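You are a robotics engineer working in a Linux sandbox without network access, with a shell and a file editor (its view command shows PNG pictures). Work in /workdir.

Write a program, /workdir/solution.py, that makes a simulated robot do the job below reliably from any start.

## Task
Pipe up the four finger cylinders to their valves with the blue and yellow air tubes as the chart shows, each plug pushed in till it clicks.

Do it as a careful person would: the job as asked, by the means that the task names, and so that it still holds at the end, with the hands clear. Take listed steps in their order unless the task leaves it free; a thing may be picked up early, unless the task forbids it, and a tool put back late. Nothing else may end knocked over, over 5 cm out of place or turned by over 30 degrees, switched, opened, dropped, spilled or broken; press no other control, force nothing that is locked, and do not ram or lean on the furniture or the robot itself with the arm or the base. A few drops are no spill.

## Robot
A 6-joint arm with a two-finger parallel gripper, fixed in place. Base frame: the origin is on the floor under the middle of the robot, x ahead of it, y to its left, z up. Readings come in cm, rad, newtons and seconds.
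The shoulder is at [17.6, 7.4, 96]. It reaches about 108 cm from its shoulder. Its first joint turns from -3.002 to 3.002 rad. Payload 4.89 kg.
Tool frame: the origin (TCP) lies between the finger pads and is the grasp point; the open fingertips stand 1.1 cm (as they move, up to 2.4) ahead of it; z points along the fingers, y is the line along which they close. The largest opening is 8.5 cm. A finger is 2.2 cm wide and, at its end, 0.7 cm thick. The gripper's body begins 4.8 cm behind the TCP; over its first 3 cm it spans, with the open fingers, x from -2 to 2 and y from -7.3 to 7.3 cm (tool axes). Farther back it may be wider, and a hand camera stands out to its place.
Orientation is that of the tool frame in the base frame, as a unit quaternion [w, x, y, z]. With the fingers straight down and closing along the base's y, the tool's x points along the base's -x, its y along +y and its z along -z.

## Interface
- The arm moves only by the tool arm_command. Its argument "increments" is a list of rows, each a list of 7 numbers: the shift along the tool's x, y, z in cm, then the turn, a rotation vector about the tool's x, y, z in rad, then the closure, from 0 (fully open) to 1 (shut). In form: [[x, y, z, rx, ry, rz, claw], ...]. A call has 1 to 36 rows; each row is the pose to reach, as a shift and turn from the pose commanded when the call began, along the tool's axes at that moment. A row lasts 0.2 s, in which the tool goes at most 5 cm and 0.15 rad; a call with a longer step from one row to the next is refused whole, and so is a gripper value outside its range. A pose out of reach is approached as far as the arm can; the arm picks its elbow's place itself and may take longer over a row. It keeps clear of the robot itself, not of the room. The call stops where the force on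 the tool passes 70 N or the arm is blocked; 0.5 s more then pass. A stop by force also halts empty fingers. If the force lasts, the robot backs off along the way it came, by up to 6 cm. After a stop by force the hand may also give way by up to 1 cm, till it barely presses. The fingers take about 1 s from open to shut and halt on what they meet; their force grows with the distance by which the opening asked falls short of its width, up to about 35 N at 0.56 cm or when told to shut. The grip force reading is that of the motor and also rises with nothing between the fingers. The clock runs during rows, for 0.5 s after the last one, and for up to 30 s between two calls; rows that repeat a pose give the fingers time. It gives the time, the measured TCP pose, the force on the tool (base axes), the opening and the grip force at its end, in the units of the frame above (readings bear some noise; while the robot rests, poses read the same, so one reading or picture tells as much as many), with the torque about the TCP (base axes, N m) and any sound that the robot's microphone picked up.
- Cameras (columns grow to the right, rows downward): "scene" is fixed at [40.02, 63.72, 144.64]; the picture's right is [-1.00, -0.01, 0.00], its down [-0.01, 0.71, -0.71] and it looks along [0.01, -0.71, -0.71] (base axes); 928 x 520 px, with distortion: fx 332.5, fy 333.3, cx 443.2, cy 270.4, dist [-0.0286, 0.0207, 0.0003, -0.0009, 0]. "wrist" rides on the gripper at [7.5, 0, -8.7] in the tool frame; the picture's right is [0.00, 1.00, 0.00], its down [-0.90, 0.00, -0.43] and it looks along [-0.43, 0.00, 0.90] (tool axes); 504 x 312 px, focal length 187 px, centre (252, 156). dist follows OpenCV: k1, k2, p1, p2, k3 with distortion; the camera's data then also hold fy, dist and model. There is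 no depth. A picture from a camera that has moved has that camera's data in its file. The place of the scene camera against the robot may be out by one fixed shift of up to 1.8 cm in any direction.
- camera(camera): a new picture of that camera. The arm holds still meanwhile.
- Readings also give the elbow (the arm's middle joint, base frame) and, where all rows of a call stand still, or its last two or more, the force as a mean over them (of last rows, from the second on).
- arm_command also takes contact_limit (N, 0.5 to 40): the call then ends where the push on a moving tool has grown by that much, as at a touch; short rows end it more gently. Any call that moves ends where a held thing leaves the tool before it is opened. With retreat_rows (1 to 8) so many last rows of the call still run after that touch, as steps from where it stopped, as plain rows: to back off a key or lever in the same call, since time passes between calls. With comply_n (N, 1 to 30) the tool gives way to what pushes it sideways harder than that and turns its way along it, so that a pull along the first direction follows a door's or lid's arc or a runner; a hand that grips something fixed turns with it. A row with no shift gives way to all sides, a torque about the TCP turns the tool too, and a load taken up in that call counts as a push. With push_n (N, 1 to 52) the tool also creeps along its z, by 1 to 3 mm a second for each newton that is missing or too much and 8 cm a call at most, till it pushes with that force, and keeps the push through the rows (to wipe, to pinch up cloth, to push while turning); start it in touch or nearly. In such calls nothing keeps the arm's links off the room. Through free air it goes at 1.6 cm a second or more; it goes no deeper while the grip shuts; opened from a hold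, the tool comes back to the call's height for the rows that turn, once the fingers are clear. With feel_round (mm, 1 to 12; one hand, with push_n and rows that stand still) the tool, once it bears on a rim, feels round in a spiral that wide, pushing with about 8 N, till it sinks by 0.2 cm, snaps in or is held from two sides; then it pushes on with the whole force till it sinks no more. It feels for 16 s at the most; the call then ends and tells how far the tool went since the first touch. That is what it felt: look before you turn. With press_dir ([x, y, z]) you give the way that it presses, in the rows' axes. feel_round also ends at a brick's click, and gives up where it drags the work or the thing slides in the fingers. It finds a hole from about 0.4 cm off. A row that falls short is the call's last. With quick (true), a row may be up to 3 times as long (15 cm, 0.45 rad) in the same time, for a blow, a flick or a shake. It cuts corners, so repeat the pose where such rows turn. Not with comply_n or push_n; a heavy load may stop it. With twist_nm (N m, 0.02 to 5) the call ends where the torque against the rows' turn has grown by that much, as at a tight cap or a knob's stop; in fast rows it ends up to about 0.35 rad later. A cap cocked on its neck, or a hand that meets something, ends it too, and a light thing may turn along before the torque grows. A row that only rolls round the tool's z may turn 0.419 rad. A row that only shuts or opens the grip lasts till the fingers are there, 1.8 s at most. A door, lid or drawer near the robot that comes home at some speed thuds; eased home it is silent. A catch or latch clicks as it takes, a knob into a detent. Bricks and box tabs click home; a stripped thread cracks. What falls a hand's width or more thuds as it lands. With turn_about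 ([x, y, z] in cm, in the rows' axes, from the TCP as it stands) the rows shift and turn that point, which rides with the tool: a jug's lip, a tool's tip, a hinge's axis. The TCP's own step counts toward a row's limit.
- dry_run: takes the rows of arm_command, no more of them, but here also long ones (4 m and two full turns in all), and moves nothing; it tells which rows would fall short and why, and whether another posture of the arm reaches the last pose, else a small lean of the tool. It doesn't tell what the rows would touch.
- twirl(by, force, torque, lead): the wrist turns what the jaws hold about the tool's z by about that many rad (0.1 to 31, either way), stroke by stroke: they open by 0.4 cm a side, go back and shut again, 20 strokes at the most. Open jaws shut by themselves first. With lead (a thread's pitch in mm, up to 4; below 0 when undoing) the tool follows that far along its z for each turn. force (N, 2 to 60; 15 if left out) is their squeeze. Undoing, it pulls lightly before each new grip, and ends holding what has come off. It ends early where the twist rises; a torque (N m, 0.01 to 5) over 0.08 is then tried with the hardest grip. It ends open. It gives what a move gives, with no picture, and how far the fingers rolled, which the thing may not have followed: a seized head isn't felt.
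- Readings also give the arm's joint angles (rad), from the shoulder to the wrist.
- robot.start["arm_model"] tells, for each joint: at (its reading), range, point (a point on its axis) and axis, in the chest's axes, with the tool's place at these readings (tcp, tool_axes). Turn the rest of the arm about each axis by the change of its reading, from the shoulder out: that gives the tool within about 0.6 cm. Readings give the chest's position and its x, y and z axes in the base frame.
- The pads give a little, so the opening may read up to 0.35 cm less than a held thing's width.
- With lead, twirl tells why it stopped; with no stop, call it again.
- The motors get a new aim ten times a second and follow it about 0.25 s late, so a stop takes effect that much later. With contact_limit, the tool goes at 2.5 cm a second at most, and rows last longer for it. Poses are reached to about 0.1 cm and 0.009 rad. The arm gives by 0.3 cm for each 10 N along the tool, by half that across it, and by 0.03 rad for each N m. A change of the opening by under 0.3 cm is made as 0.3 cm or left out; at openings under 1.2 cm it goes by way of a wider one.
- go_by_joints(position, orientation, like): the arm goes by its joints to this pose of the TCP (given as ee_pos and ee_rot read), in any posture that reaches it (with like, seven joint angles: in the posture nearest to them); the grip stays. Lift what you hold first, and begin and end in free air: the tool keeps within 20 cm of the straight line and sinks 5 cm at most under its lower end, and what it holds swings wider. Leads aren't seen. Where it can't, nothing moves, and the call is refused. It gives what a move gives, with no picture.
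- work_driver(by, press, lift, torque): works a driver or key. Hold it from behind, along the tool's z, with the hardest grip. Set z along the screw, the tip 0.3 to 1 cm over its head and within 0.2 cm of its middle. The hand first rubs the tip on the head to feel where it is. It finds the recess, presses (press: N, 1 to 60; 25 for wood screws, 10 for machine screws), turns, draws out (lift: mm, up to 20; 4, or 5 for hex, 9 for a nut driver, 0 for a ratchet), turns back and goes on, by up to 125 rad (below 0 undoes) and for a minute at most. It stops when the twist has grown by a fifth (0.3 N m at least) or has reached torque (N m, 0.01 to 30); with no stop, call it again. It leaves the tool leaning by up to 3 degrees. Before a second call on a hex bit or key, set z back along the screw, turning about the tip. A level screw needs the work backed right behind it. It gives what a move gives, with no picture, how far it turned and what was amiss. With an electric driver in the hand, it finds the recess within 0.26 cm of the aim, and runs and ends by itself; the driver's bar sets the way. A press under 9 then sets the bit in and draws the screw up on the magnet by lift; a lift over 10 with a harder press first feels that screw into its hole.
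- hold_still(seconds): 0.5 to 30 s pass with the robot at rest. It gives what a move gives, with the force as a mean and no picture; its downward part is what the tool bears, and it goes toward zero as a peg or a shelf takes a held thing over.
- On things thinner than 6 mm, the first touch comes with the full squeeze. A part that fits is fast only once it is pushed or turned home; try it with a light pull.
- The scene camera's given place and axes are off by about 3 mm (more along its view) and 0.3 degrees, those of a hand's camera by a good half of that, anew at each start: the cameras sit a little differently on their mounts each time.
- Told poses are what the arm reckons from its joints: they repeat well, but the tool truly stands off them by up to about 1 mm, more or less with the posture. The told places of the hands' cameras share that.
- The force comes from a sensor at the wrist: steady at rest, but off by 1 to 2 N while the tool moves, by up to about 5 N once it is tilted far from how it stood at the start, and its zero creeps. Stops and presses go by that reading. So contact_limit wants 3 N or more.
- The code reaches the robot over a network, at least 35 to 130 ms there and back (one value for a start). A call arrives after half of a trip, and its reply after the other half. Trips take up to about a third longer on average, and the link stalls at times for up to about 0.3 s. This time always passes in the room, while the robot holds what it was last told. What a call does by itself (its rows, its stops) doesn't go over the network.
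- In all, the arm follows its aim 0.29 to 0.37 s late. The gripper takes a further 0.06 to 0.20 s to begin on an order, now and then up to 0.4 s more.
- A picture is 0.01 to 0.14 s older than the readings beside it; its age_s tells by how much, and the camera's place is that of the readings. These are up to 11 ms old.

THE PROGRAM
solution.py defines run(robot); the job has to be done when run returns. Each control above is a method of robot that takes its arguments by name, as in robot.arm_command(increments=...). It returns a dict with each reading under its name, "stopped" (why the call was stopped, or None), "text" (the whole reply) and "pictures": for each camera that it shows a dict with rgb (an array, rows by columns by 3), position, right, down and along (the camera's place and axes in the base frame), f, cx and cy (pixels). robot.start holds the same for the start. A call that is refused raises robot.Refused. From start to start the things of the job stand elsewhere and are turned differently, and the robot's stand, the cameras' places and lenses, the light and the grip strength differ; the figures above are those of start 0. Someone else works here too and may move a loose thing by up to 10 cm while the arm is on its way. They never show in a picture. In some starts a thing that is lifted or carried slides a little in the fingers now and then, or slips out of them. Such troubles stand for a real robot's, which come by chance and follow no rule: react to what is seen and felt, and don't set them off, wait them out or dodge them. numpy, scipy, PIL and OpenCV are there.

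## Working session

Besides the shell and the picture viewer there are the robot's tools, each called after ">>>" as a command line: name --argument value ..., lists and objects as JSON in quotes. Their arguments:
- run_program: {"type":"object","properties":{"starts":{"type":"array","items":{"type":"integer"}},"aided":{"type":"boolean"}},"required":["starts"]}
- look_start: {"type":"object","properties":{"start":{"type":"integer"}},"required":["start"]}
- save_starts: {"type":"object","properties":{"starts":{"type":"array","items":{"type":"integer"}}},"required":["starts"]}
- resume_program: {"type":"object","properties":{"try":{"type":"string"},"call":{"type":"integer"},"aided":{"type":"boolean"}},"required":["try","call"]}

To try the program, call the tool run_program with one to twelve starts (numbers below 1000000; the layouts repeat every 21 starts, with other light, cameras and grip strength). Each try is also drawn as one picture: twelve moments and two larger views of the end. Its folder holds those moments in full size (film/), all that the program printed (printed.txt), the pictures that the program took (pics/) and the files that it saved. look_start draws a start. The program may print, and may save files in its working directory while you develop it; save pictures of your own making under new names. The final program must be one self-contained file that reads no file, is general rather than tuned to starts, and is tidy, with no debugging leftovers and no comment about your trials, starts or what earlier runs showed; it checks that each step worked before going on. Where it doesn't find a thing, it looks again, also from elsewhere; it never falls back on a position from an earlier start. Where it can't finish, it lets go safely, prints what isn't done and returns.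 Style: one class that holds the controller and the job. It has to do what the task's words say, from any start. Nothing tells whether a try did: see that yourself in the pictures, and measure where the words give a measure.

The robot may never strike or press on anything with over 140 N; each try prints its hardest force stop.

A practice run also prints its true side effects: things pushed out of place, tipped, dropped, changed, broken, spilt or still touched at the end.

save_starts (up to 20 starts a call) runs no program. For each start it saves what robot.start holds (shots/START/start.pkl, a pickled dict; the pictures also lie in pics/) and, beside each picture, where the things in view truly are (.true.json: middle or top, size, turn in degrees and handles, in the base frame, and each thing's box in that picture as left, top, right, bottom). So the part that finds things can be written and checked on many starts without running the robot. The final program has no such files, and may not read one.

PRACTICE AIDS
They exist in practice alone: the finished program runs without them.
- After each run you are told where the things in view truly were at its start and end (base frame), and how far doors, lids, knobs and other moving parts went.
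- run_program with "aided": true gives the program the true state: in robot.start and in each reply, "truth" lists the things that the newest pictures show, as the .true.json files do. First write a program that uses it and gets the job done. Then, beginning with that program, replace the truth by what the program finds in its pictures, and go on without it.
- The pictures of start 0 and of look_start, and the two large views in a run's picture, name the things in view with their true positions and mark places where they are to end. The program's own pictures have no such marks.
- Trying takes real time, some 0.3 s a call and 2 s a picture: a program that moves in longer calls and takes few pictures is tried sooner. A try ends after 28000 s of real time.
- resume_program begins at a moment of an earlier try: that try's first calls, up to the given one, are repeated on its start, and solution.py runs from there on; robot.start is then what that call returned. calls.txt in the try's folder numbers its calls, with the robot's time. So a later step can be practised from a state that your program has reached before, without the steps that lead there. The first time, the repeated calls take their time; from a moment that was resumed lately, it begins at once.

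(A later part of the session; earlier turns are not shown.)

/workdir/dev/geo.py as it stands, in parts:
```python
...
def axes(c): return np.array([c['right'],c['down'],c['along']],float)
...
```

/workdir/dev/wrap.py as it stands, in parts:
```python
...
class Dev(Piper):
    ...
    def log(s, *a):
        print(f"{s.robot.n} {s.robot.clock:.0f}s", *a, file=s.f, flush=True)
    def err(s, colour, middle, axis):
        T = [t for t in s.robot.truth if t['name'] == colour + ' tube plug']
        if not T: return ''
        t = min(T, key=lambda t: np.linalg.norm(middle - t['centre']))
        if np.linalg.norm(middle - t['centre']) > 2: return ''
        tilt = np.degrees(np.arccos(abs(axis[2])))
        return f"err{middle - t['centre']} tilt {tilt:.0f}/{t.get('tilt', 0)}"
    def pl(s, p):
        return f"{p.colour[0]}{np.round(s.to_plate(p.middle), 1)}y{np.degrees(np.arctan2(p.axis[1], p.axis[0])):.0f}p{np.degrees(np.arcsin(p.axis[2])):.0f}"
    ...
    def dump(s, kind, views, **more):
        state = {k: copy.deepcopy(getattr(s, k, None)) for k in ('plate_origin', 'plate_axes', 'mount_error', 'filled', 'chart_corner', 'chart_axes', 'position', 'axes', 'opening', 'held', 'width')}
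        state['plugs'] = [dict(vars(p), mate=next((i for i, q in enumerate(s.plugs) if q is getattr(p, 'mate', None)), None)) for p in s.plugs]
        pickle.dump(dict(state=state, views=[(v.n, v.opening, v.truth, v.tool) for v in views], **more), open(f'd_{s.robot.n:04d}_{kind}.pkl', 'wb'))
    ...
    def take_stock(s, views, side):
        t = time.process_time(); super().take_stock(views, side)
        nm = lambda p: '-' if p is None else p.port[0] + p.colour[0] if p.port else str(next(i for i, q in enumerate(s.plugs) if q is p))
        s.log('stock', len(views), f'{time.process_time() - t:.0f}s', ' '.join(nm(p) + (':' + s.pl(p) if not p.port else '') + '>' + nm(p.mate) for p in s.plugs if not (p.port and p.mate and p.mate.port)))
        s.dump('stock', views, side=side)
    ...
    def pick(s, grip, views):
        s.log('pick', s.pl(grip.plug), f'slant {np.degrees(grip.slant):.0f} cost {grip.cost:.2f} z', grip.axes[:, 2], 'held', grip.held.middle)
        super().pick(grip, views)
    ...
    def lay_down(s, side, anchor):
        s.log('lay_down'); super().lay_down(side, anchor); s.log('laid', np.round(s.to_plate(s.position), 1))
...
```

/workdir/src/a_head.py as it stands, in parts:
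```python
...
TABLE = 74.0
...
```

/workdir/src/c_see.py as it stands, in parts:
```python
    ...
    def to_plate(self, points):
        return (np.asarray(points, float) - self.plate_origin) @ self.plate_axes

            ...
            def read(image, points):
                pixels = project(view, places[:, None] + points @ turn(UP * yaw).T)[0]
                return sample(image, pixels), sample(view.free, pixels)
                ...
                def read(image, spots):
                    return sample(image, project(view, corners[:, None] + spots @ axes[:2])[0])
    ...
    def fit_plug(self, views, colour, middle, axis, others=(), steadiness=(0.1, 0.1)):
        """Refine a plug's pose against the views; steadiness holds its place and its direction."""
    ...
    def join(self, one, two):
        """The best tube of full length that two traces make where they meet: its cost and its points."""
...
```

```bash
cd /workdir; cat src/d_plan.py; cat dev/wrap.py dev/build.py dev/off.py
```

```text
    def table_distance(self, points):
        """Distance to the table and to the walls round it."""
        x, y, z = self.to_plate(points).T
        front = np.maximum(TABLE_FRONT - x, 0.0)
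        table = np.where(front > 0.0, np.hypot(front, np.maximum(z, 0.0)), z)
        return np.minimum(table, np.minimum(TABLE_BACK - x, TABLE_SIDE - np.abs(y)))

    def clearance(self, position, axes, opening, held=None):
        """How far hand and arm stay from all that is fixed; below zero where the pose can't be taken."""
        arm = posture(position, axes)
        if arm is None:
            return -np.inf
        balls = hand_balls(opening)
        points = position + balls[:, :3] @ axes.T
        radii = balls[:, 3] + 0.5 * ramp(-balls[:, 2], 0.0, 6.0)
        links = np.vstack([np.linspace(arm.wrist, arm.knuckle, 3),
                           np.linspace(arm.knuckle - 12.7 * arm.across, arm.elbow, 8), arm.knuckle - 6.0 * arm.across])
        points, radii = np.vstack([points, links]), np.append(radii, np.full(len(links), 7.5))
        if held is not None and held.width == PLUG_WIDTH:
            plug = position + (held.middle + np.array([[-1.2], [0.0], [1.6]]) * held.axis) @ axes.T
            points, radii = np.vstack([points, plug]), np.append(radii, (0.5, 0.5, 0.25))
        gaps = np.minimum(self.table_distance(points), self.chart_distance(points) - 2.0) - radii
        low = points[:, 2] - radii < TABLE + 13.0
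        return min(gaps.min(), (self.block_distance(points[low]) - radii[low]).min(initial=np.inf))

    def clutter(self, without=None):
        """Points along the tubes and loose plugs, with their radii, but for a stretch that is to be gripped."""
        parts = [np.zeros((0, 4))] + [np.column_stack([plug.tube, np.full(len(plug.tube), 0.2)]) for plug in self.plugs]
        parts += [np.column_stack([plug.middle + np.array([[-1.3], [-0.7], [0.0], [0.8], [1.6]]) * plug.axis,
                                   (0.7, 0.7, 0.7, 0.3, 0.3)]) for plug in self.plugs if plug.port is None]
        points = np.vstack(parts)
        return points if without is None else points[cdist(points[:, :3], without).min(axis=1) > 0.75]

    @staticmethod
    def brush(position, axes, balls, clutter):
        """How deep, in sum, tubes and loose plugs would reach into the hand."""
        local = (clutter[:, :3] - position) @ axes
        near = (np.abs(local - (2.0, 0.0, -13.0)) < (10.0, 9.0, 19.0)).all(axis=1)
        gaps = (cdist(local[near], balls[:, :3]) - balls[:, 3]).min(axis=1) - clutter[near, 3]
        return float((np.maximum(0.3 - gaps, 0.0) * (clutter[near, 3] / 0.2) ** 1.5).sum())

    # ------------------------------------------------------------------ plans

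    def sketch_ways(self, position, axes):
        """Ways to a pose, as corner poses: straight, or up, across and down, rolling either way round."""
        tilt = unit(np.cross(self.axes[:, 2], axes[:, 2])) * angle_between(self.axes[:, 2], axes[:, 2])
        roll = Rotation.from_matrix((turn(tilt) @ self.axes).T @ axes).as_rotvec()[2]
        start, end = posture(self.position, self.axes, 0.08), posture(position, axes)
        if start is not None and end is not None:
            roll += 2 * np.pi * np.round((end.joints[5] - start.joints[5] - roll) / (2 * np.pi))
        for height, inward in product((0.0, 10.0, 15.0, 20.0, 25.0, 30.0, 36.0), (0.0, 6.0, 13.0)):
            first, last = (p + UP * max(TABLE + height - p[2], 0.0) - inward * unit((p - ARM_BASE) * (1, 1, 0))
                           for p in (self.position, position))
            if 0.0 < height <= min(self.position[2], position[2]) - TABLE:
                continue
            across = [(first + share * (last - first), turn(share * tilt) @ self.axes @ turn(share * roll * UP))
                      for share in np.linspace(0.0, 1.0, 2 + int(abs(roll) / 0.8))]
            yield [(self.position, self.axes)] + across + [(position, axes)]

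    def plan_way(self, position, axes, anchor=None):
        """The way to a pose that is shortest and keeps best off the work, and within a tube's reach of its anchor."""
        def length(corners):
            return np.linalg.norm(np.diff([corner[0] for corner in corners], axis=0), axis=1).sum()

        opening = self.held.width if self.held else self.opening
        clutter, best = self.clutter(), None
        ends = [self.clearance(*pose, opening, self.held) for pose in ((self.position, self.axes), (position, axes))]
        for corners in sorted(self.sketch_ways(position, axes), key=length):
            way = SimpleNamespace(cost=0.05 * length(corners), brush=0.0, poses=[])
            if best is not None and way.cost > best.cost:
                break
            for start, end in zip(corners, corners[1:]):
                if np.linalg.norm(end[0] - start[0]) + np.abs(end[1] - start[1]).max() > 1e-3:
                    way.poses += between(start, end, 2.5 if self.opening == 0.0 else 4.0, 0.125)
            for pose in way.poses:
                away = [np.linalg.norm(pose[0] - p) for p in (self.position, position)]
                wanted = min(2.5, *(max(gap, 0.0) + 0.3 * distance for gap, distance in zip(ends, away)))
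                gap = self.clearance(*pose, opening, self.held)
                brush = self.brush(*pose, hand_balls(opening) + (0, 0, 0, min(1.5, 0.2 * min(away))), clutter)
                way.brush += brush
                way.cost += 0.1 * brush + 2.0 * max(wanted - gap, 0.0) if gap > 0.4 * wanted - 0.1 else np.inf
                if anchor is not None:
                    way.cost += max(np.linalg.norm(pose[0] - anchor) - (TUBE_LENGTH - 8.0), 0.0)
                if way.cost >= (np.inf if best is None else best.cost):
                    break
            else:
                best = way
        return best

    def view_poses(self, target, offset, yaw):
        """A few poses that show a place from as near the wished offset and yaw as the hand may come."""
        reach, clutter = np.linalg.norm(offset), self.clutter()
        directions = np.vstack([unit(offset), directions_around(400)[:130]])
        wishes = [(3.0 * angle_between(direction, offset) + 2.0 * (scale - 1.0) + 0.25 * abs(swing), direction, scale, swing)
                  for direction in directions if direction @ offset > 0.6 * reach
                  for scale in (1.0, 1.15, 1.35, 1.7) for swing in (0.0, 0.6, -0.6, 1.2, -1.2, 1.9, -1.9, 2.6, -2.6)]
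        balls, found = hand_balls(self.opening) + (0, 0, 0, 1.5), 0
        for _, direction, scale, swing in sorted(wishes, key=lambda wish: wish[0]):
            camera = target + direction * reach * scale
            position, axes = aimed(camera, -direction, yaw + swing, 0.24)
            if (self.clearance(position, axes, self.opening) > 2.0 and self.brush(position, axes, balls, clutter) == 0.0
                    and not self.hidden_by_plate(camera, target)):
                yield position, axes
                found += 1
                if found == 3:
                    return

    @staticmethod
    def grip_on(slant, depth, side=1.0, width=PLUG_WIDTH):
        """A plug or tube in the tool frame: slanting from the fingers, and this deep behind the pads' corner."""
        axis = np.array([side * np.sin(slant), 0.0, np.cos(slant)])
        outward = np.array([-side * np.cos(slant), 0.0, np.sin(slant)])
        corners = np.array([(x, 0.0, fingertip(PLUG_WIDTH)) for x in (-1.1, 1.1)])
        along = (corners @ axis).max() - 0.1 - 0.6 * abs(np.cos(slant))
        if width == TUBE_WIDTH:
            along = corners[(corners @ outward).argmax()] @ axis
        return SimpleNamespace(middle=along * axis + ((corners @ outward).max() - depth) * outward, axis=axis, width=width)

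    @staticmethod
    def pose_for(held, middle, axis, toward):
        """The tool pose that puts a held plug there, with the fingers pointing toward a side of it."""
        axes = frame(axis, toward) @ frame(held.axis, UP).T
        return middle - axes @ held.middle, axes

    def grips(self, plug, slants, sides=(1.0,), skews=(0.0,)):
        """The ways to grip a plug where it lies, with what each costs."""
        clutter = self.clutter(np.vstack([plug.middle + np.arange(-2.0, 2.1, 0.5)[:, None] * plug.axis, plug.tube[:5]]))
        balls = np.vstack([hand_balls(PICK_OPENING), [(0.0, y, 1.3, 0.9) for y in (-0.7, 0.7)]])
        grips = []
        for slant, side, skew, roll in product(slants, sides, skews, np.radians(np.arange(-180, 180, 12))):
            axis = turn(skew * UP) @ plug.axis
            toward = turn(roll * axis) @ frame(axis, (0.01, 0.0, -1.0))[:, 0]
            if (axis * np.cos(slant) + toward * np.sin(slant))[2] > -0.4:
                continue
            for depth in (1.0, 0.8, 0.58, 0.45):
                held = self.grip_on(slant, depth, side)
                position, axes = self.pose_for(held, plug.middle, axis, toward)
                gap = min(self.clearance(position, axes, opening) for opening in (PLUG_WIDTH, PICK_OPENING))
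                if gap > (0.3 if depth > 0.6 else 0.18) or gap == -np.inf:
                    break
            way_in = [position - back * axes[:, 2] for back in (1.5, 3.0, 5.0)]
            if gap < 0.18 or min(self.clearance(p, axes, PICK_OPENING) for p in way_in) < 0.25:
                continue
            cost = 2.0 * max(0.8 - depth, 0.0) ** 2 + 5.0 * max(0.58 - depth, 0.0) + 0.7 * abs(axes[2, 1]) + 2.0 * abs(skew)
            cost += 0.5 * self.brush(position, axes, balls, clutter) + 0.2 * self.brush(way_in[1], axes, balls, clutter)
            grips.append(SimpleNamespace(position=position, axes=axes, held=held, slant=slant, cost=cost, plug=plug))
        return grips

    def pinches(self, plug):
        """The ways to pinch a plug's tube, with what each costs."""
        tube = np.vstack([plug.tube, plug.mate.tube[::-1]]) if plug.mate else plug.tube
        balls = np.vstack([hand_balls(RELEASE_OPENING), [(0.0, y, 1.3, 0.9) for y in (-0.7, 0.7)]])
        pinches = []
        for k in range(3, min(len(tube) - 2, 12 if plug.mate and plug.mate.port else 26), 2):
            point, clutter = tube[k], self.clutter(tube[max(k - 4, 0):k + 5])
            lying = point[2] < TABLE + 0.6
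            if lying:
                point = np.array([*point[:2], TABLE + 0.5])
            for slant, skew, roll in product(np.radians((30, 45, 65, 90, 115, 135, 150)), (0.0, 0.4, -0.4),
                                             (0.0,) if lying else (0.0, 0.6, -0.6)):
                axis = turn(skew * UP) @ unit((tube[k + 1] - tube[k - 1]) * (1.0, 1.0, not lying))
                toward = turn(roll * axis) @ frame(axis, (0.01, 0.0, -1.0))[:, 0]
                for side in (1.0, -1.0):
                    held = self.grip_on(slant, 0.2 if lying else 0.55, side, TUBE_WIDTH)
                    position, axes = self.pose_for(held, point, axis, toward)
                    if axes[2, 2] < -0.4 and all(self.clearance(position + shift, axes, RELEASE_OPENING) > 0.2
                                                 for shift in (0.0, 2.0 * UP, 2.0 * UP - 4.0 * axes[:, 2])):
                        cost = 0.5 * self.brush(position, axes, balls, clutter) + 2.0 * abs(skew) + abs(roll) + 0.02 * k
                        pinches.append(SimpleNamespace(position=position, axes=axes, held=held, plug=plug, lying=lying,
                                                       cost=cost + 1.0 + axes[2, 2]))
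        return pinches

    def stands(self, held, port):
        """The ways to stand a held plug in a port, best first."""
        middle = self.from_plate(PORTS[port]) + (TIP - SEAT_DEPTH) * UP
        clutter, stands = self.clutter(), []
        for yaw in np.radians(np.arange(0, 360, 15)):
            position, axes = self.pose_for(held, middle, -UP, heading(yaw))
            places = [position, position + 3.5 * UP, position - 6.0 * axes[:, 2]]
            gap = min(self.clearance(p, axes, RELEASE_OPENING) for p in places)
            pivot = middle - UP
            rocked = [(pivot + swing @ (position + 0.5 * UP - pivot), swing @ axes)
                      for swing in turn(np.outer((-0.17, 0.17), axes[:, 1]))]
            if gap > 0.1 and min(self.clearance(*pose, PLUG_WIDTH) for pose in rocked) > 0.0:
                cost = 0.15 * sum(self.brush(p, axes, hand_balls(RELEASE_OPENING), clutter) for p in places)
                cost += 0.5 * (1.0 + heading(yaw) @ self.plate_axes[:, :2] @ unit(PORTS[port][:2] * (1.0, 3.0)))
                stands.append(SimpleNamespace(yaw=yaw, cost=cost))
        return sorted(stands, key=lambda stand: stand.cost)

    def plan_plug(self, plug, port):
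        """The best grip on a plug from which it can be stood in a port, or None."""
        best = None
        for slant in np.radians((40, 34, 46, 28, 52, 58, 64, 70)):
            awkwardness = 8.0 * (slant - np.radians(40)) ** 2
            grips = self.grips(plug, [slant]) if best is None or awkwardness < best.cost else []
            if grips:
                grip = min(grips, key=lambda grip: grip.cost)
                stands = self.stands(grip.held, port)
                if stands:
                    grip.cost += stands[0].cost + awkwardness
                    if best is None or grip.cost < best.cost:
                        best = grip
        return best



import os, time, pickle, traceback, copy
np.set_printoptions(precision=2, suppress=True, linewidth=200)


class Counting:
    def __init__(s, robot):
        s.clock = 0
        s.r, s.n, s.start, s.Refused, s.last, s.truth = robot, 0, robot.start, robot.Refused, robot.start, []
    def __getattr__(s, name):
        def call(**kw):
            s.n += 1
            s.last = getattr(s.r, name)(**kw)
            if name == 'camera':
                s.truth = s.last.get('truth') or []
                p = s.last['pictures'][kw['camera']]
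                cv2.imwrite(f'v_{s.n:04d}.png', p['rgb'][:, :, ::-1])
                pickle.dump({k: v for k, v in p.items() if k != 'rgb'}, open(f'v_{s.n:04d}.pkl', 'wb'))
            s.clock = s.last.get('clock', s.clock)
            return s.last
        return call


class Dev(Piper):
    def __init__(s, robot):
        s.f = open('log.txt', 'w'); s.t0 = time.time(); s.k = 0
        s.number = int(os.getcwd().split('start')[-1].split('_')[0]) if 'start' in os.getcwd() else 0
        super().__init__(Counting(robot))
    def log(s, *a):
        print(f"{s.robot.n} {s.robot.clock:.0f}s", *a, file=s.f, flush=True)
    def err(s, colour, middle, axis):
        T = [t for t in s.robot.truth if t['name'] == colour + ' tube plug']
        if not T: return ''
        t = min(T, key=lambda t: np.linalg.norm(middle - t['centre']))
        if np.linalg.norm(middle - t['centre']) > 2: return ''
        tilt = np.degrees(np.arccos(abs(axis[2])))
        return f"err{middle - t['centre']} tilt {tilt:.0f}/{t.get('tilt', 0)}"
    def pl(s, p):
        return f"{p.colour[0]}{np.round(s.to_plate(p.middle), 1)}y{np.degrees(np.arctan2(p.axis[1], p.axis[0])):.0f}p{np.degrees(np.arcsin(p.axis[2])):.0f}"
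    def picture(s):
        v = super().picture(); v.n = s.robot.n; v.opening = s.width; v.truth = s.robot.truth; v.tool = (s.position, s.axes)
        return v
    def dump(s, kind, views, **more):
        state = {k: copy.deepcopy(getattr(s, k, None)) for k in ('plate_origin', 'plate_axes', 'mount_error', 'filled', 'chart_corner', 'chart_axes', 'position', 'axes', 'opening', 'held', 'width')}
        state['plugs'] = [dict(vars(p), mate=next((i for i, q in enumerate(s.plugs) if q is getattr(p, 'mate', None)), None)) for p in s.plugs]
        pickle.dump(dict(state=state, views=[(v.n, v.opening, v.truth, v.tool) for v in views], **more), open(f'd_{s.robot.n:04d}_{kind}.pkl', 'wb'))
    def command(s, rows, **o):
        st = super().command(rows, **o)
        h = s.robot.last.get('heard')
        if h or (st and not o.get('feel_round') and o.get('contact_limit') != 5.0): s.log('  !', h, str(st)[:60], 'F', s.force, np.round(s.to_plate(s.position), 1) if hasattr(s, 'plate_axes') else '')
        if o.get('push_n') and s.held is not None: s.pushes.append(f"{'f' if o.get('feel_round') else int(np.degrees(rows[-1][4]))}:{s.depth_in(s.port):.2f}")
        return st
    def calibrate(s, views):
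        r = super().calibrate(views); s.log('calib', r[0], round(r[1], 2), s.plate_origin, s.mount_error * [1, 1, 1, 57, 57, 57]); s.dump('calib', views); return r
    def read_chart(s, v):
        r = super().read_chart(v); s.log('chart', ''.join(r[0].values()), round(r[1], 2), s.to_plate(s.chart_corner)); return r
    def take_stock(s, views, side):
        t = time.process_time(); super().take_stock(views, side)
        nm = lambda p: '-' if p is None else p.port[0] + p.colour[0] if p.port else str(next(i for i, q in enumerate(s.plugs) if q is p))
        s.log('stock', len(views), f'{time.process_time() - t:.0f}s', ' '.join(nm(p) + (':' + s.pl(p) if not p.port else '') + '>' + nm(p.mate) for p in s.plugs if not (p.port and p.mate and p.mate.port)))
        s.dump('stock', views, side=side)
    def refit(s, plug, views):
        before = dict(colour=plug.colour, middle=plug.middle.copy(), axis=plug.axis.copy())
        s.dump('refit', views, plug=before)
        f = s.fit_plug(views, plug.colour, plug.middle, plug.axis, (0.5, 0.5))
        if f: s.log('refit', s.pl(f), f'{f.fit:.2f} {f.last_fit:.2f} n{f.seen}', s.err(f.colour, f.middle, f.axis))
        super().refit(plug, views)
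    def pick(s, grip, views):
        s.log('pick', s.pl(grip.plug), f'slant {np.degrees(grip.slant):.0f} cost {grip.cost:.2f} z', grip.axes[:, 2], 'held', grip.held.middle)
        super().pick(grip, views)
    def check_hold(s):
        real = s.picture; got = []
        s.picture = lambda: (got.append(real()), got[-1])[1]
        try: r = super().check_hold()
        finally: del s.picture
        h = s.held; s.dump('hold', got)
        m, a = s.position + s.axes @ h.middle, s.axes @ h.axis
        s.log('hold', s.width, s.robot.last.get('grasp_force'), s.err(h.colour, m, a), '| fit', *(() if r is None else (f'{r.fit:.2f}', (r.middle - m) @ s.axes, f'{np.degrees(np.cross(a, r.axis) @ s.axes[:, 1]):.0f}', s.err(h.colour, r.middle, r.axis))))
        return r
    def enter(s, port, yaw, shift):
        s.port, s.pushes = port, []
        r = super().enter(port, yaw, shift); s.log('enter', port, f'yaw {np.degrees(yaw):.0f}', r is not None, f'{s.depth_in(port):.2f}', *s.pushes, (s.position + s.axes @ s.tip() - s.from_plate(PORTS[port]))[:2]); s.pushes = []
        return r
    def push_home(s, port, rest):
        r = super().push_home(port, rest); s.log('push', r, *s.pushes); return r
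    def lay_down(s, side, anchor):
        s.log('lay_down'); super().lay_down(side, anchor); s.log('laid', np.round(s.to_plate(s.position), 1))
    def report(s, ports, setback):
        s.log('SETBACK', ports, setback); s.k += 1
        if s.k >= MAX_SETBACKS: raise KeyboardInterrupt
    def pipe(s, *a):
        if len(s.filled) >= MAX_FILLED: raise KeyboardInterrupt
        return super().pipe(*a)


def run(robot):
    d = Dev(robot)
    try: d.run()
    except KeyboardInterrupt: pass
    except Exception: d.log(traceback.format_exc()); print('CRASH')
    d.log('END filled', len(d.filled), 'setbacks', d.k, f'real {time.time() - d.t0:.0f}s cpu {time.process_time():.0f}s')
    print('filled', len(d.filled), 'setbacks', d.k)
import sys
s=''.join(open(f'/workdir/src/{n}.py').read() for n in ('a_head','b_move','c_see','d_plan','e_job'))
open('/workdir/tmp/clean.py','w').write(s)
if len(sys.argv)>1:
    s=s[:s.index('\n\ndef run(robot):')]+open('/workdir/dev/wrap.py').read()+f'\nMAX_FILLED, MAX_SETBACKS = {sys.argv[1]}, {sys.argv[2]}\n'
compile(s,'solution.py','exec')
open('/workdir/solution.py','w').write(s)
import sys,pickle,time,json,glob,os
exec(''.join(open(f'/workdir/src/{n}.py').read() for n in ('a_head','b_move','c_see','d_plan','e_job')))
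np.set_printoptions(precision=2,suppress=True,linewidth=200)
START=pickle.load(open('/workdir/shots/0/start.pkl','rb'))
def picture(d,n):
    c=pickle.load(open(f'{d}/v_{n:04d}.pkl','rb')); c['rgb']=cv2.imread(f'{d}/v_{n:04d}.png')[:,:,::-1]; return c
def load(f,views=True):
    D=pickle.load(open(f,'rb')); P=Piper(SimpleNamespace(start=START))
    for k,v in D['state'].items(): setattr(P,k,v)
    P.plugs=[SimpleNamespace(**p) for p in P.plugs]
    for p in P.plugs: p.mate=None if p.mate is None else P.plugs[p.mate]
    P.partner={}
    for c in ('blue','yellow'):
        for a,b in ('1B','2A','3D','4C'): P.partner[a,c]=(b,c); P.partner[b,c]=(a,c)
    V=[]
    for n,o,t,tool in D['views'] if views else ():
        v=P.make_view(picture(os.path.dirname(f),n),o); v.truth=t; v.tool=tool; v.n=n; V.append(v)
    return P,V,D
def overlay(P,v,sc=1.0,img=None):
    im=cv2.resize(np.ascontiguousarray((v.rgb if img is None else img)[:,:,::-1]).astype(np.uint8),None,fx=sc,fy=sc,interpolation=cv2.INTER_CUBIC)
    px=lambda c:((project(v,np.array(c))[0].clip(-2000,2000)+.5)*sc*16).astype(np.int32)
    for i,p in enumerate(P.plugs):
        col=(0,0,255) if p.colour=='blue' else (255,0,255)
        if len(getattr(p,'tube',[]))>1:
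            for q in px(p.tube): cv2.circle(im,tuple(q),12,col,-1,cv2.LINE_AA,4)
        if not p.port:
            a,b=px([p.middle-2*p.axis,p.middle+2*p.axis]); cv2.line(im,tuple(a),tuple(b),(0,0,0),1,cv2.LINE_AA,4); cv2.putText(im,str(i),tuple(b//16),0,.4,(255,255,255),1)
    cv2.putText(im,str(v.n),(3,14),0,.5,(0,0,255),1)
    return im
def grid(ims,cols,out='/workdir/tmp/a.png'):
    ims=list(ims)
    while len(ims)%cols: ims.append(ims[0]*0)
    cv2.imwrite(out,np.vstack([np.hstack(ims[i:i+cols]) for i in range(0,len(ims),cols)]))
def pl(P,p): return f"{p.colour[0]}{np.round(P.to_plate(p.middle),1)}y{np.degrees(np.arctan2(p.axis[1],p.axis[0])):.0f}p{np.degrees(np.arcsin(p.axis[2])):.0f}"
if __name__=='__main__':
    ims=[]
    for f in sys.argv[1:]:
        P,V,D=load(f); ims+=[overlay(P,v) for v in V]
    grid(ims,3)
def crops(P,V,point,half=5.0,size=260,marks=True):
    ims=[]
    for v in V:
        px,d=project(v,np.array(point,float)); sc=size/(2*half*v.focal/d)
        big=overlay(P,v,sc) if marks else cv2.resize(np.ascontiguousarray(v.rgb[:,:,::-1]).astype(np.uint8),None,fx=sc,fy=sc,interpolation=cv2.INTER_CUBIC)
        ims.append(cv2.warpAffine(big,np.array([[1,0,size/2-px[0]*sc],[0,1,size/2-px[1]*sc]]),(size,size)))
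    return ims
```

```bash
cd /workdir; cat src/e_job.py
```

```text
    # ------------------------------------------------------------------ looking round

    def find_work(self):
        """Find the plate and the chart, and give the chart's connections."""
        for place in ((62.0, -8.0, 114.0), (54.0, 8.0, 116.0), (58.0, -24.0, 112.0), (70.0, -4.0, 112.0)):
            self.glide(np.array(place), frame(-UP, -heading(0.0)))
            if self.find_plate(self.picture()) > 0.6:
                break
        else:
            raise Setback("the plate was not found")
        self.chart_corner, self.chart_axes = self.chart_frame(*self.from_plate([22.0, 0.0, 0.0])[:2], 0.0)
        for aside in (0.0, 12.0, -12.0, 5.0):
            view = self.look_at(self.from_plate([26.0, aside, 4.0]), (-28.0, 0.0, 28.0))
            if view is not None and self.find_chart(view) > 0.55:
                connections, margin = self.read_chart(view)
                if margin > 0.08:
                    break
        else:
            raise Setback("the chart could not be read")
        views = []
        for offset, yaw in (((-8, 13, 22), -1.4), ((-14, 0, 21), 0.0), ((-8, -13, 22), 1.2), ((-2, 0, 24), 0.0),
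                            ((-12, 8, 18), -0.5), ((-12, -8, 18), 0.5), ((-18, 0, 16), 0.0)):
            views.append(self.look_at(self.from_plate([-5.0, 0.0, 7.0]), offset, yaw))
            views = [view for view in views if view is not None]
            if len(views) > 3:
                count, error = self.calibrate(views)
                if count >= 20 and error < 0.5:
                    return connections
        raise Setback("the ports were not found")

    def explore(self, views, points, count):
        """Add pictures to the views, each from where it shows most that they leave open about these points."""
        def sight(view, visible):
            offsets = points - view.position
            return unit(offsets), visible * np.minimum(1000.0 / (offsets ** 2).sum(axis=1), 1.0)

        self.rise()
        self.opening = FULL_OPENING
        poses, sights = [], []
        for _ in range(900):
            target = points[self.random.integers(len(points), size=5)].mean(axis=0)
            direction = unit(self.random.uniform(-0.8, 0.8, 3) * (1, 1, 0) - UP)
            camera = target - self.random.uniform(26.0, 42.0) * direction
            position, axes = aimed(camera, direction, self.random.uniform(-1.8, 1.8), 0.15)
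            if position[2] > TABLE + ARCH_HEIGHT and axes[2, 2] < -0.6 and self.clearance(position, axes, FULL_OPENING) > 3.0:
                view = SimpleNamespace(position=camera, axes=CAMERA_AXES @ axes.T, focal=self.open_view.focal, centre=self.open_view.centre)
                poses.append((position, axes))
                sights.append(sight(view, sample(self.open_view.free, project(view, points)[0])))
        if not poses:
            return
        directions, gains = map(np.array, zip(*sights))
        known, wanted = 0, len(views) + count
        for _ in range(2 * count):
            for view in views[known:]:
                direction, shown = sight(view, self.sees(view, points)[1])
                gains *= 1.0 - shown * (0.35 + 0.6 * np.exp(15.0 * ((directions * direction).sum(axis=-1) - 1.0)))
            known = len(views)
            efforts = [np.linalg.norm(position - self.position) / 20.0 + np.linalg.norm(axes - self.axes) for position, axes in poses]
            best = np.argmax(gains.sum(axis=1) / (6.0 + np.array(efforts)))
            gains[best] = 0.0
            try:
                self.travel(*poses[best])
            except Setback:
                continue
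            views.append(self.situate(self.picture()))
            if len(views) == wanted:
                return

    def zone(self, side):
        """Points that stand for one side of the table and the room over the plate."""
        table = product(np.arange(-21, 22, 6), (19, 23, 27, 32, 38, 45), (0.7,))
        over = product(np.arange(-15, 20, 6), (-10, -3, 3, 8, 13), (5.0, 13.0))
        return self.from_plate(np.array([*table, *over]) * (1, side, 1))

    def follow_tube(self, views, plug):
        """Trace a plug's tube, and note it as far as the views bear it out."""
        plug.steps, plug.mate, plug.margin = self.trace(views, plug), None, 0.0
        path = self.retrace(plug.steps, plug.steps[-1].costs.argmin())
        lost = np.nonzero(ndimage.uniform_filter1d(path[:, 3], 7) < 0.25)[0]
        plug.tube = path[:max(lost[0], 2) if len(lost) else None, :3]

    def take_stock(self, views):
        """Find the loose plugs, follow each tube, and pair the plugs that share one."""
        plugs = [self.seated_plug(port) for port in self.filled] + self.find_plugs(views)
        for plug in plugs:
            self.follow_tube(views, plug)
        self.pair(plugs)
        for plug in [plug for plug in plugs if plug.margin < 10.0 and plug.fit > 0.7 and len(plug.tube) == len(plug.steps)]:
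            axis = unit(plug.tube[-1] - plug.tube[-4])
            barrel = plug.tube[-1] + 1.1 * axis
            rivals = [other for other in plugs if other.port is None and other.margin < 10.0 and other is not plug
                      and other.colour == plug.colour and np.linalg.norm(other.middle - barrel) < 2.5]
            others = [other for other in plugs if not any(other is rival for rival in rivals)]
            found = self.plug_at(views, plug.colour, barrel, [axis], others)
            if found:
                self.follow_tube(views, found)
                plugs = others + [found]
                self.pair(plugs)
        self.plugs = [plug for plug in plugs if plug.mate or (plug.fit > 0.7 and (plug.port or plug.seen > 2))]
        for plug in self.plugs:
            if plug.mate:
                plug.tube = plug.half
            if plug.port is None:
                self.rest_on_table(plug, 0.17)

    def seated_plug(self, port):
        return SimpleNamespace(colour=port[1], port=port, axis=-UP, fit=1.0,
                               middle=self.from_plate(PORTS[port]) + (TIP - SEAT_DEPTH) * UP)

    def pair(self, plugs):
        """Pair the plugs in the way that explains most, and tell each by how much its mate beats any other choice."""
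        links = {(i, j): self.join(plugs[i].steps, plugs[j].steps) for i, j in combinations(range(len(plugs)), 2)
                 if self.may_pair(plugs[i], plugs[j])}
        self.links = [(*link, plugs[i], plugs[j]) for (i, j), link in links.items()]

        @lru_cache(maxsize=None)
        def cheapest(rest, banned=None):
            if not rest:
                return 0.0, ()
            cost, pairs = cheapest(rest[1:], banned)
            options = [(cost + 40.0 * ramp(plugs[rest[0]].fit, 0.52, 0.78) - 10.0, pairs)]
            for pair in ((rest[0], other) for other in rest[1:]):
                if pair in links and pair != banned and links[pair][0] < 60.0:
                    cost, pairs = cheapest(tuple(k for k in rest if k not in pair), banned)
                    options.append((cost + links[pair][0], (pair, *pairs)))
            return min(options)

        for plug in plugs:
            plug.mate, plug.margin = None, 0.0
        for colour in ("blue", "yellow"):
            members = tuple(k for k, plug in enumerate(plugs) if plug.colour == colour)
            total, pairs = cheapest(members)
            for i, j in pairs:
                path = links[i, j][1]
                plugs[i].mate, plugs[j].mate = plugs[j], plugs[i]
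                plugs[i].half, plugs[j].half = path[:len(path) // 2 + 1], path[:len(path) // 2:-1]
                plugs[i].margin = plugs[j].margin = cheapest(members, (i, j))[0] - total

    def may_pair(self, one, two):
        """Whether two plugs can be on one tube, by their colour, their distance and the ports that they are in."""
        partners = [self.partner[plug.port] for plug in (one, two) if plug.port]
        if len(partners) == 2:
            return partners[0] == two.port
        return (one.colour == two.colour and not any(port in self.filled for port in partners)
                and np.linalg.norm(one.middle - two.middle) < TUBE_LENGTH + 2.0)

    def inspect(self, plug):
        """Look at a plug closely from both its sides and refine its pose; give the views."""
        self.opening = PICK_OPENING
        aside = unit(np.cross(plug.axis, UP) + (0.0, 0.01, 0.0))
        above = unit(UP - 0.7 * plug.axis * plug.axis[2])
        sides = sorted((-1.0, 1.0), key=lambda side: -side * aside @ self.position)
        views = [self.look_at(plug.middle, 19.0 * unit(above + 0.6 * side * aside)) for side in sides]
        views = [self.situate(view) for view in views if view is not None]
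        if len(views) < 2:
            raise Setback("the plug can't be seen closely")
        self.refit(plug, views)
        return views

    def refit(self, plug, views):
        """Refine a plug's pose, and make sure that the newest view still shows it."""
        others = [other for other in self.plugs if other is not plug and other.port is None]
        fitted = self.fit_plug(views, plug.colour, plug.middle, plug.axis, others, (0.5, 0.5))
        if fitted is None or fitted.seen < 2 or fitted.fit < 0.62 or fitted.last_fit < 0.5:
            raise Setback("the plug is no longer where it was seen")
        plug.middle, plug.axis = fitted.middle, fitted.axis
        self.rest_on_table(plug, 0.08)

    def check_ports(self):
        """Look at the filled ports, and keep those whose plug stands fully in."""
        plugs = [self.seated_plug(port) for port in self.filled]
        self.filled, self.checked, views = [], len(self.sounds), []
        for _ in range(3):
            if plugs:
                self.explore(views, np.array([plug.middle for plug in plugs]), 3)
            for plug in plugs:
                fitted = self.fit_plug(views, plug.colour, plug.middle, plug.axis, (), (0.5, 8.0))
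                plug.seated = fitted and fitted.seen > 1 and fitted.fit > 0.5 and np.linalg.norm(fitted.middle - plug.middle) < 0.45
            self.filled += [plug.port for plug in plugs if plug.seated]
            plugs = [plug for plug in plugs if not plug.seated]

    # ------------------------------------------------------------------ handling plugs

    def pick(self, grip, views):
        """Take a plug by its barrel and lift it."""
        plug, axes = grip.plug, grip.axes
        self.travel(grip.position - 5.0 * axes[:, 2], axes)
        planned_axis = plug.axis
        self.refit(plug, views + [self.situate(self.picture())])
        axes = turn(np.cross(planned_axis, plug.axis)) @ axes
        position = plug.middle - axes @ grip.held.middle
        self.settle(position - 3.0 * axes[:, 2], axes)
        self.glide(position, axes, 0.5, 6.0)
        if np.linalg.norm(position - self.position) > 0.45:
            raise Setback("the fingers met something beside the plug")
        self.set_grip(0.0)
        if abs(self.width - PLUG_WIDTH) > 0.2:
            raise Setback("the fingers did not close on the plug's barrel")
        self.take(plug, SimpleNamespace(colour=plug.colour, middle=(plug.middle - self.position) @ self.axes * (1, 0, 1),
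                                        axis=unit(plug.axis @ self.axes * (1, 0, 1)), width=PLUG_WIDTH))
        self.check_hold()
        self.glide(self.position + 1.5 * unit(UP - self.axes[:, 2]), step=0.5, limit=10.0)

    def pinch(self, grip):
        """Take a tube between the fingertips, feeling for the table where it lies on it, and lift it."""
        self.opening = RELEASE_OPENING
        self.travel(grip.position + 2.0 * UP - 4.0 * grip.axes[:, 2], grip.axes)
        self.glide(grip.position + 1.0 * UP, grip.axes, 1.0, 6.0)
        rest = self.force
        self.glide(grip.position - 0.9 * grip.lying * UP, grip.axes, 0.15, 3.0)
        if np.linalg.norm(grip.position - self.position) > 0.9:
            raise Setback("the fingers met something beside the tube")
        self.relieve(rest, 1.0)
        self.set_grip(0.0)
        if not 0.1 < self.width < 1.0:
            raise Setback("the fingers did not close on the tube")
        self.take(grip.plug, grip.held)
        self.glide(self.position + 1.5 * UP, step=0.5, limit=10.0)

    def take(self, plug, held):
        self.held = held
        self.plugs = [other for other in self.plugs if other is not plug and other is not plug.mate]

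    def check_hold(self):
        """Make sure that the plug is in the fingers, and see how it sits there."""
        if abs(self.width - PLUG_WIDTH) > 0.2:
            raise Setback("the plug has left the fingers")
        view = self.picture()
        view.range = np.full(view.free.shape, 500.0)
        return self.fit_plug([view], self.held.colour, self.position + self.axes @ self.held.middle,
                             self.axes @ self.held.axis, (), (8.0, 15.0))

    def let_go(self):
        self.set_grip(RELEASE_OPENING)
        self.held = None
        self.back_off(9.0)

    def tip(self):
        """The held plug's tip in the tool frame."""
        return self.held.middle + TIP * self.held.axis

    def depth_in(self, port):
        return (self.from_plate(PORTS[port]) - self.position - self.axes @ self.tip())[2]

    def heard(self, sound, since):
        return any(sound in text for text in self.sounds[since:])

    def relieve(self, rest, keep=0.0):
        """Shift the hand till it presses no more sideways, and downward with only this force."""
        load = self.force - rest - keep * UP
        self.command([[*np.clip(load * (0.025, 0.025, 0.035), -0.8, 0.8) @ self.axes, 0.0, 0.0, 0.0]] * 2)

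    def enter(self, port, yaw, shift):
        """Lower the held plug's stem into a port's mouth; give the force and torque at rest, or None."""
        middle = self.from_plate(PORTS[port]) + (TIP + 0.35) * UP + shift
        position, axes = self.pose_for(self.held, middle, -UP, heading(yaw))
        if self.glide(position, axes, 0.5, 8.0):
            return None
        self.settle(position, axes)
        rest = self.force, self.torque
        self.glide(self.position - 1.3 * UP, step=0.15, limit=5.0)
        if self.depth_in(port) < 0.4:
            self.command([np.zeros(6)] * 3, push_n=7.0 + max(rest[0][2], 0.0) / 2, feel_round=3.0, press_dir=-UP @ self.axes)
        return rest if 0.25 < self.depth_in(port) < SEAT_DEPTH else None

    def push_home(self, port, rest):
        """Push the stem in, rocking the plug about it till it is in line and snaps; tell whether it did."""
        since, angle, wrong = len(self.sounds), 0.0, set()
        self.relieve(rest[0], max((self.force - rest[0])[2], 0.0))
        for goal in np.radians((0, 0, 3.5, -3.5, 0, 7, 3.5, -3.5, -7, 10.5, 7, -7, -10.5, 14, -14)):
            if np.sign(goal) in wrong and abs(goal) > 0.07:
                continue
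            count = int(abs(goal - angle) / 0.02) + 1
            rows = [(0, 0, 0, 0, (goal - angle) * min(k / count, 1.0), 0) for k in range(1, count + 5)]
            pivot = self.tip() + 0.35 * UP @ self.axes
            self.command(rows, push_n=19.0 + rest[0][2], press_dir=-UP @ self.axes, turn_about=pivot)
            angle = goal
            if self.heard("snap", since):
                return True
            moment = (self.torque - rest[1] - np.cross(self.axes @ pivot, self.force - rest[0])) @ self.axes[:, 1]
            if moment * np.sign(goal) < -22.0:
                wrong.add(np.sign(goal))
            if self.depth_in(port) > SEAT_DEPTH + 0.5:
                break
        return False

    def plug_in(self, port, anchor):
        """Carry the held plug to a port and push it in till it snaps."""
        stands = self.stands(self.held, port)
        if not stands:
            raise Setback("the hand can't stand the plug in its port")
        yaw = stands[0].yaw
        above = self.from_plate(PORTS[port]) + (TIP + 2.0) * UP
        self.travel(*self.pose_for(self.held, above, -UP, heading(yaw)), anchor)
        for shift in (0.0, 0.0, -0.4, 0.4):
            self.check_hold()
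            rest = self.enter(port, yaw, shift * heading(yaw))
            if rest is not None and self.push_home(port, rest):
                self.filled.append(port)
                self.relieve(rest[0])
                self.let_go()
                return
            self.glide(self.position + 2.5 * UP, step=0.5)
            self.glide(*self.pose_for(self.held, above, -UP, heading(yaw)), 1.0, 10.0)
        raise Setback("the plug did not snap in")

    def lay_down(self, side, anchor):
        """Lay what the hand holds on a free spot beside the plate, where its plug can be taken well."""
        clutter, spots = self.clutter(), []
        usual = self.grip_on(np.radians(45), 0.58)
        start = self.axes @ self.held.axis
        for x, y, yaw in product(np.arange(-16.0, 10.0, 4.0), (23.0, 27.0, 31.0, 35.0), np.radians(np.arange(0, 360, 20))):
            middle, axis = self.from_plate((x, side * y, self.held.width / 2 + 0.2)), heading(yaw)
            room = cdist([middle, middle - 3.0 * axis], clutter[:, :3]).min(initial=4.0)
            cost = 0.6 * (4.0 - room) + 0.05 * abs(x + 12.0) + 0.05 * abs(y - 28.0) + 0.8 * angle_between(axis, start)
            if anchor is not None:
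                cost += max(np.linalg.norm(middle - anchor) - (TUBE_LENGTH - 10.0), 0.0)
            spots.append((cost + self.random.uniform(0.0, 0.3), middle, axis))
        for _, middle, axis in sorted(spots, key=lambda spot: spot[0]):
            position, axes = self.pose_for(self.held, middle, axis, -UP)
            lift = max(0.25 - self.clearance(position, axes, RELEASE_OPENING), 0.0)
            handy = self.held.width == TUBE_WIDTH or self.clearance(*self.pose_for(usual, middle + 3.0 * UP, axis, -UP), PICK_OPENING) > 2.5
            if lift < 1.0 and handy and self.plan_way(position + (lift + 2.0) * UP, axes, anchor):
                self.travel(position + (lift + 2.0) * UP, axes, anchor)
                self.glide(position + lift * UP, axes, 0.4, 5.0)
                self.let_go()
                return
        raise Setback("there is no room to lay the plug down")

    def fetch(self, plugs, side, anchor):
        """Take one of these plugs, or its tube, in any way that it can be taken, and lay it down better."""
        def grips(plug):
            return self.grips(plug, np.radians((35, 50, 65, 80, 100, 115, 130, 145)), (1.0, -1.0))

        def best(options):
            if not options:
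                raise Setback("neither the plug nor its tube can be gripped")
            return min(options, key=lambda grip: grip.cost + self.random.uniform(0.0, 0.6))

        plug = min(plugs, key=lambda plug: np.linalg.norm(plug.middle - ARM_BASE) + self.random.uniform(0.0, 6.0))
        grip = best(grips(plug) + self.pinches(plug))
        if grip.held.width == TUBE_WIDTH:
            self.pinch(grip)
        else:
            views = self.inspect(plug)
            self.pick(best(grips(plug)), views)
        self.lay_down(side, anchor)

    # ------------------------------------------------------------------ the job

    @staticmethod
    def order(connections):
        """The tubes as pairs of ports, the outer port first, in an order that keeps the hand's way free."""
        tubes = []
        for valve, colours in (("1", ("blue", "yellow")), ("2", ("yellow", "blue")),
                               ("4", ("yellow", "blue")), ("3", ("yellow", "blue"))):
            tubes += [sorted([(valve, colour), (connections[valve], colour)], key=lambda port: -abs(PORTS[port][1]))
                      for colour in colours]
        return tubes

    def search(self, ports, side):
        """Look till there are loose plugs that may go into the next empty one of a tube's ports; give them."""
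        views, points = [], self.zone(side)
        for count, margin in ((6, 12.0), (3, 10.0), (3, 5.0), (5, 0.0)):
            self.explore(views, points, count)
            self.take_stock(views)
            loose = [plug for plug in self.plugs if plug.port is None and plug.colour == ports[0][1]]
            if any(port in self.filled for port in ports):
                plugs = [plug for plug in loose if plug.mate and plug.mate.port in ports and plug.margin > margin]
            else:
                plugs = [plug for plug in loose if plug.mate and plug.mate.port is None and plug.fit > 0.65]
            if plugs:
                return plugs
            doubts = [plug.tube for plug in self.plugs if plug.colour == ports[0][1] and plug.margin < 12.0
                      and (plug.port is None or plug.port in ports)]
            points = np.vstack([self.zone(side), self.zone(-side)])
            if doubts and margin > 5.0:
                points = self.random.choice(np.vstack(doubts), 100) + self.random.uniform(-4.0, 4.0, (100, 3)) * (1, 1, 0)
        raise Setback("no plug for it is in sight")

    def advance(self, ports):
        """Take one step towards having a tube in these two ports."""
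        port = next(port for port in ports if port not in self.filled)
        side, mouth = np.sign(sum(PORTS[port][1] for port in ports)) or 1.0, self.from_plate(PORTS[port])
        anchor = next((self.from_plate(PORTS[other]) + 4.0 * UP for other in ports if other in self.filled), None)
        plugs = self.search(ports, side)
        grips = [grip for grip in (self.plan_plug(plug, port) for plug in plugs) if grip]
        grip = min(grips, key=lambda grip: grip.cost + 0.15 * np.linalg.norm(grip.plug.middle - mouth), default=None)
        if grip:
            plugs = [grip.plug]
            views = self.inspect(grip.plug)
            grip = self.plan_plug(grip.plug, port)
        try:
            if grip:
                self.pick(grip, views)
                self.plug_in(port, anchor)
            else:
                self.fetch(plugs, side, anchor)
        finally:
            self.free_hand(side, anchor)

    def free_hand(self, side, anchor):
        """Leave the hand empty and clear of the work."""
        try:
            if self.held and self.width > 0.1:
                self.lay_down(side, anchor)
        finally:
            if self.opening != RELEASE_OPENING:
                self.let_go()

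    def pipe(self, ports):
        """Put a tube into two ports, trying again after setbacks."""
        for _ in range(8):
            if all(port in self.filled for port in ports):
                return
            try:
                self.advance(ports)
                if self.heard("pop", self.checked):
                    self.check_ports()
            except Setback as setback:
                self.report(ports, setback)

    @staticmethod
    def report(ports, setback):
        print(f"{ports[0][1]} tube {ports[0][0]} to {ports[1][0]}: {setback}")

    def run(self):
        try:
            tubes = self.order(self.find_work())
        except Setback as setback:
            print(f"No tube is in: {setback}")
            return
        self.partner = {port: other for ports in tubes for port, other in permutations(ports)}
        for _ in range(3):
            for ports in tubes:
                self.pipe(ports)
            self.check_ports()
            if len(self.filled) == len(PORTS):
                return
        for ports in tubes:
            if not all(port in self.filled for port in ports):
                self.report(ports, "not done")


def run(robot):
    Piper(robot).run()
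```

```bash
cd /workdir; python3 - <<'E'
s=open('dev/wrap.py').read()
s=s.replace("""        state['plugs'] = [dict(vars(p), mate=next((i for i, q in enumerate(s.plugs) if q is getattr(p, 'mate', None)), None)) for p in s.plugs]""",
"""        state['plugs'] = [dict(vars(p), steps=None, mate=next((i for i, q in enumerate(s.plugs) if q is getattr(p, 'mate', None)), None)) for p in s.plugs]""")
a=s.index("    def take_stock(s"); b=s.index("    def pick(s")
s=s[:a]+'''    def take_stock(s, views):
        t = time.process_time(); super().take_stock(views)
        nm = lambda p: '-' if p is None else p.port[0] + p.colour[0] if p.port else str(next((i for i, q in enumerate(s.plugs) if q is p), '?'))
        s.log('stock', len(views), f'{time.process_time() - t:.0f}s', ' '.join(nm(p) + (':' + s.pl(p) + f'f{p.fit:.2f}' if not p.port else '') + '>' + nm(p.mate) + f'm{p.margin:.0f}' for p in s.plugs if not (p.port and p.mate and p.mate.port)))
        s.dump('stock', views, side=s.side)
    def search(s, ports, side):
        s.side = side; s.log('SEARCH', ports, 'filled', len(s.filled)); return super().search(ports, side)
    def refit(s, plug, views):
        before = dict(colour=plug.colour, middle=plug.middle.copy(), axis=plug.axis.copy())
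        s.dump('refit', views, plug=before)
        f = s.fit_plug(views, plug.colour, plug.middle, plug.axis, [o for o in s.plugs if o is not plug and o.port is None], (0.5, 0.5))
        if f: s.log('refit', s.pl(f), f'{f.fit:.2f} {f.last_fit:.2f} n{f.seen}', s.err(f.colour, f.middle, f.axis))
        super().refit(plug, views)
    def pinch(s, grip):
        s.log('pinch', np.round(s.to_plate(grip.position), 1), f'cost {grip.cost:.2f} lying {grip.lying} z', grip.axes[:, 2])
        try: super().pinch(grip)
        finally: s.log('pinched', s.width, np.round(s.to_plate(s.position), 2))
    def fetch(s, plugs, side, anchor):
        s.log('fetch', *[s.pl(p) for p in plugs]); super().fetch(plugs, side, anchor)
    def check_ports(s):
        before = list(s.filled); real = s.fit_plug; got = []; seen = []
        def fit(views, colour, middle, axis, *a):
            r = real(views, colour, middle, axis, *a); seen[:] = views
            got.append('None' if r is None else f'{r.fit:.2f}n{r.seen}d{np.linalg.norm(r.middle - middle):.2f}'); return r
        s.fit_plug = fit
        try: super().check_ports()
        finally: del s.fit_plug
        s.log('check_ports', len(before), len(s.filled), [p for p in before if p not in s.filled], *got); s.dump('ports', seen, before=before)
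'''+s[b:]
s=s.replace("    def lay_down(s, side, anchor):\n        s.log('lay_down'); super().lay_down(side, anchor); s.log('laid', np.round(s.to_plate(s.position), 1))",
"""    def lay_down(s, side, anchor):
        s.log('lay_down'); super().lay_down(side, anchor)
    def let_go(s):
        if s.held is not None and s.position[2] < TABLE + 7.5: s.log('laid', s.pl(SimpleNamespace(colour='x', middle=s.position + s.axes @ s.held.middle, axis=s.axes @ s.held.axis)))
        super().let_go()""")
s=s.replace("s.f = open('log.txt', 'w'); s.t0 = time.time(); s.k = 0","s.f = open('log.txt', 'w'); s.t0 = time.time(); s.k = 0; s.side = 0; s.pushes = []")
open('dev/wrap.py','w').write(s)
E
python3 dev/build.py 16 10; ls runs | tail -3; df -h /workdir | tail -1
```

```text
010_start3
010_start7
010_start9
/dev/vda        252G  2.1G   80G   3% /
```

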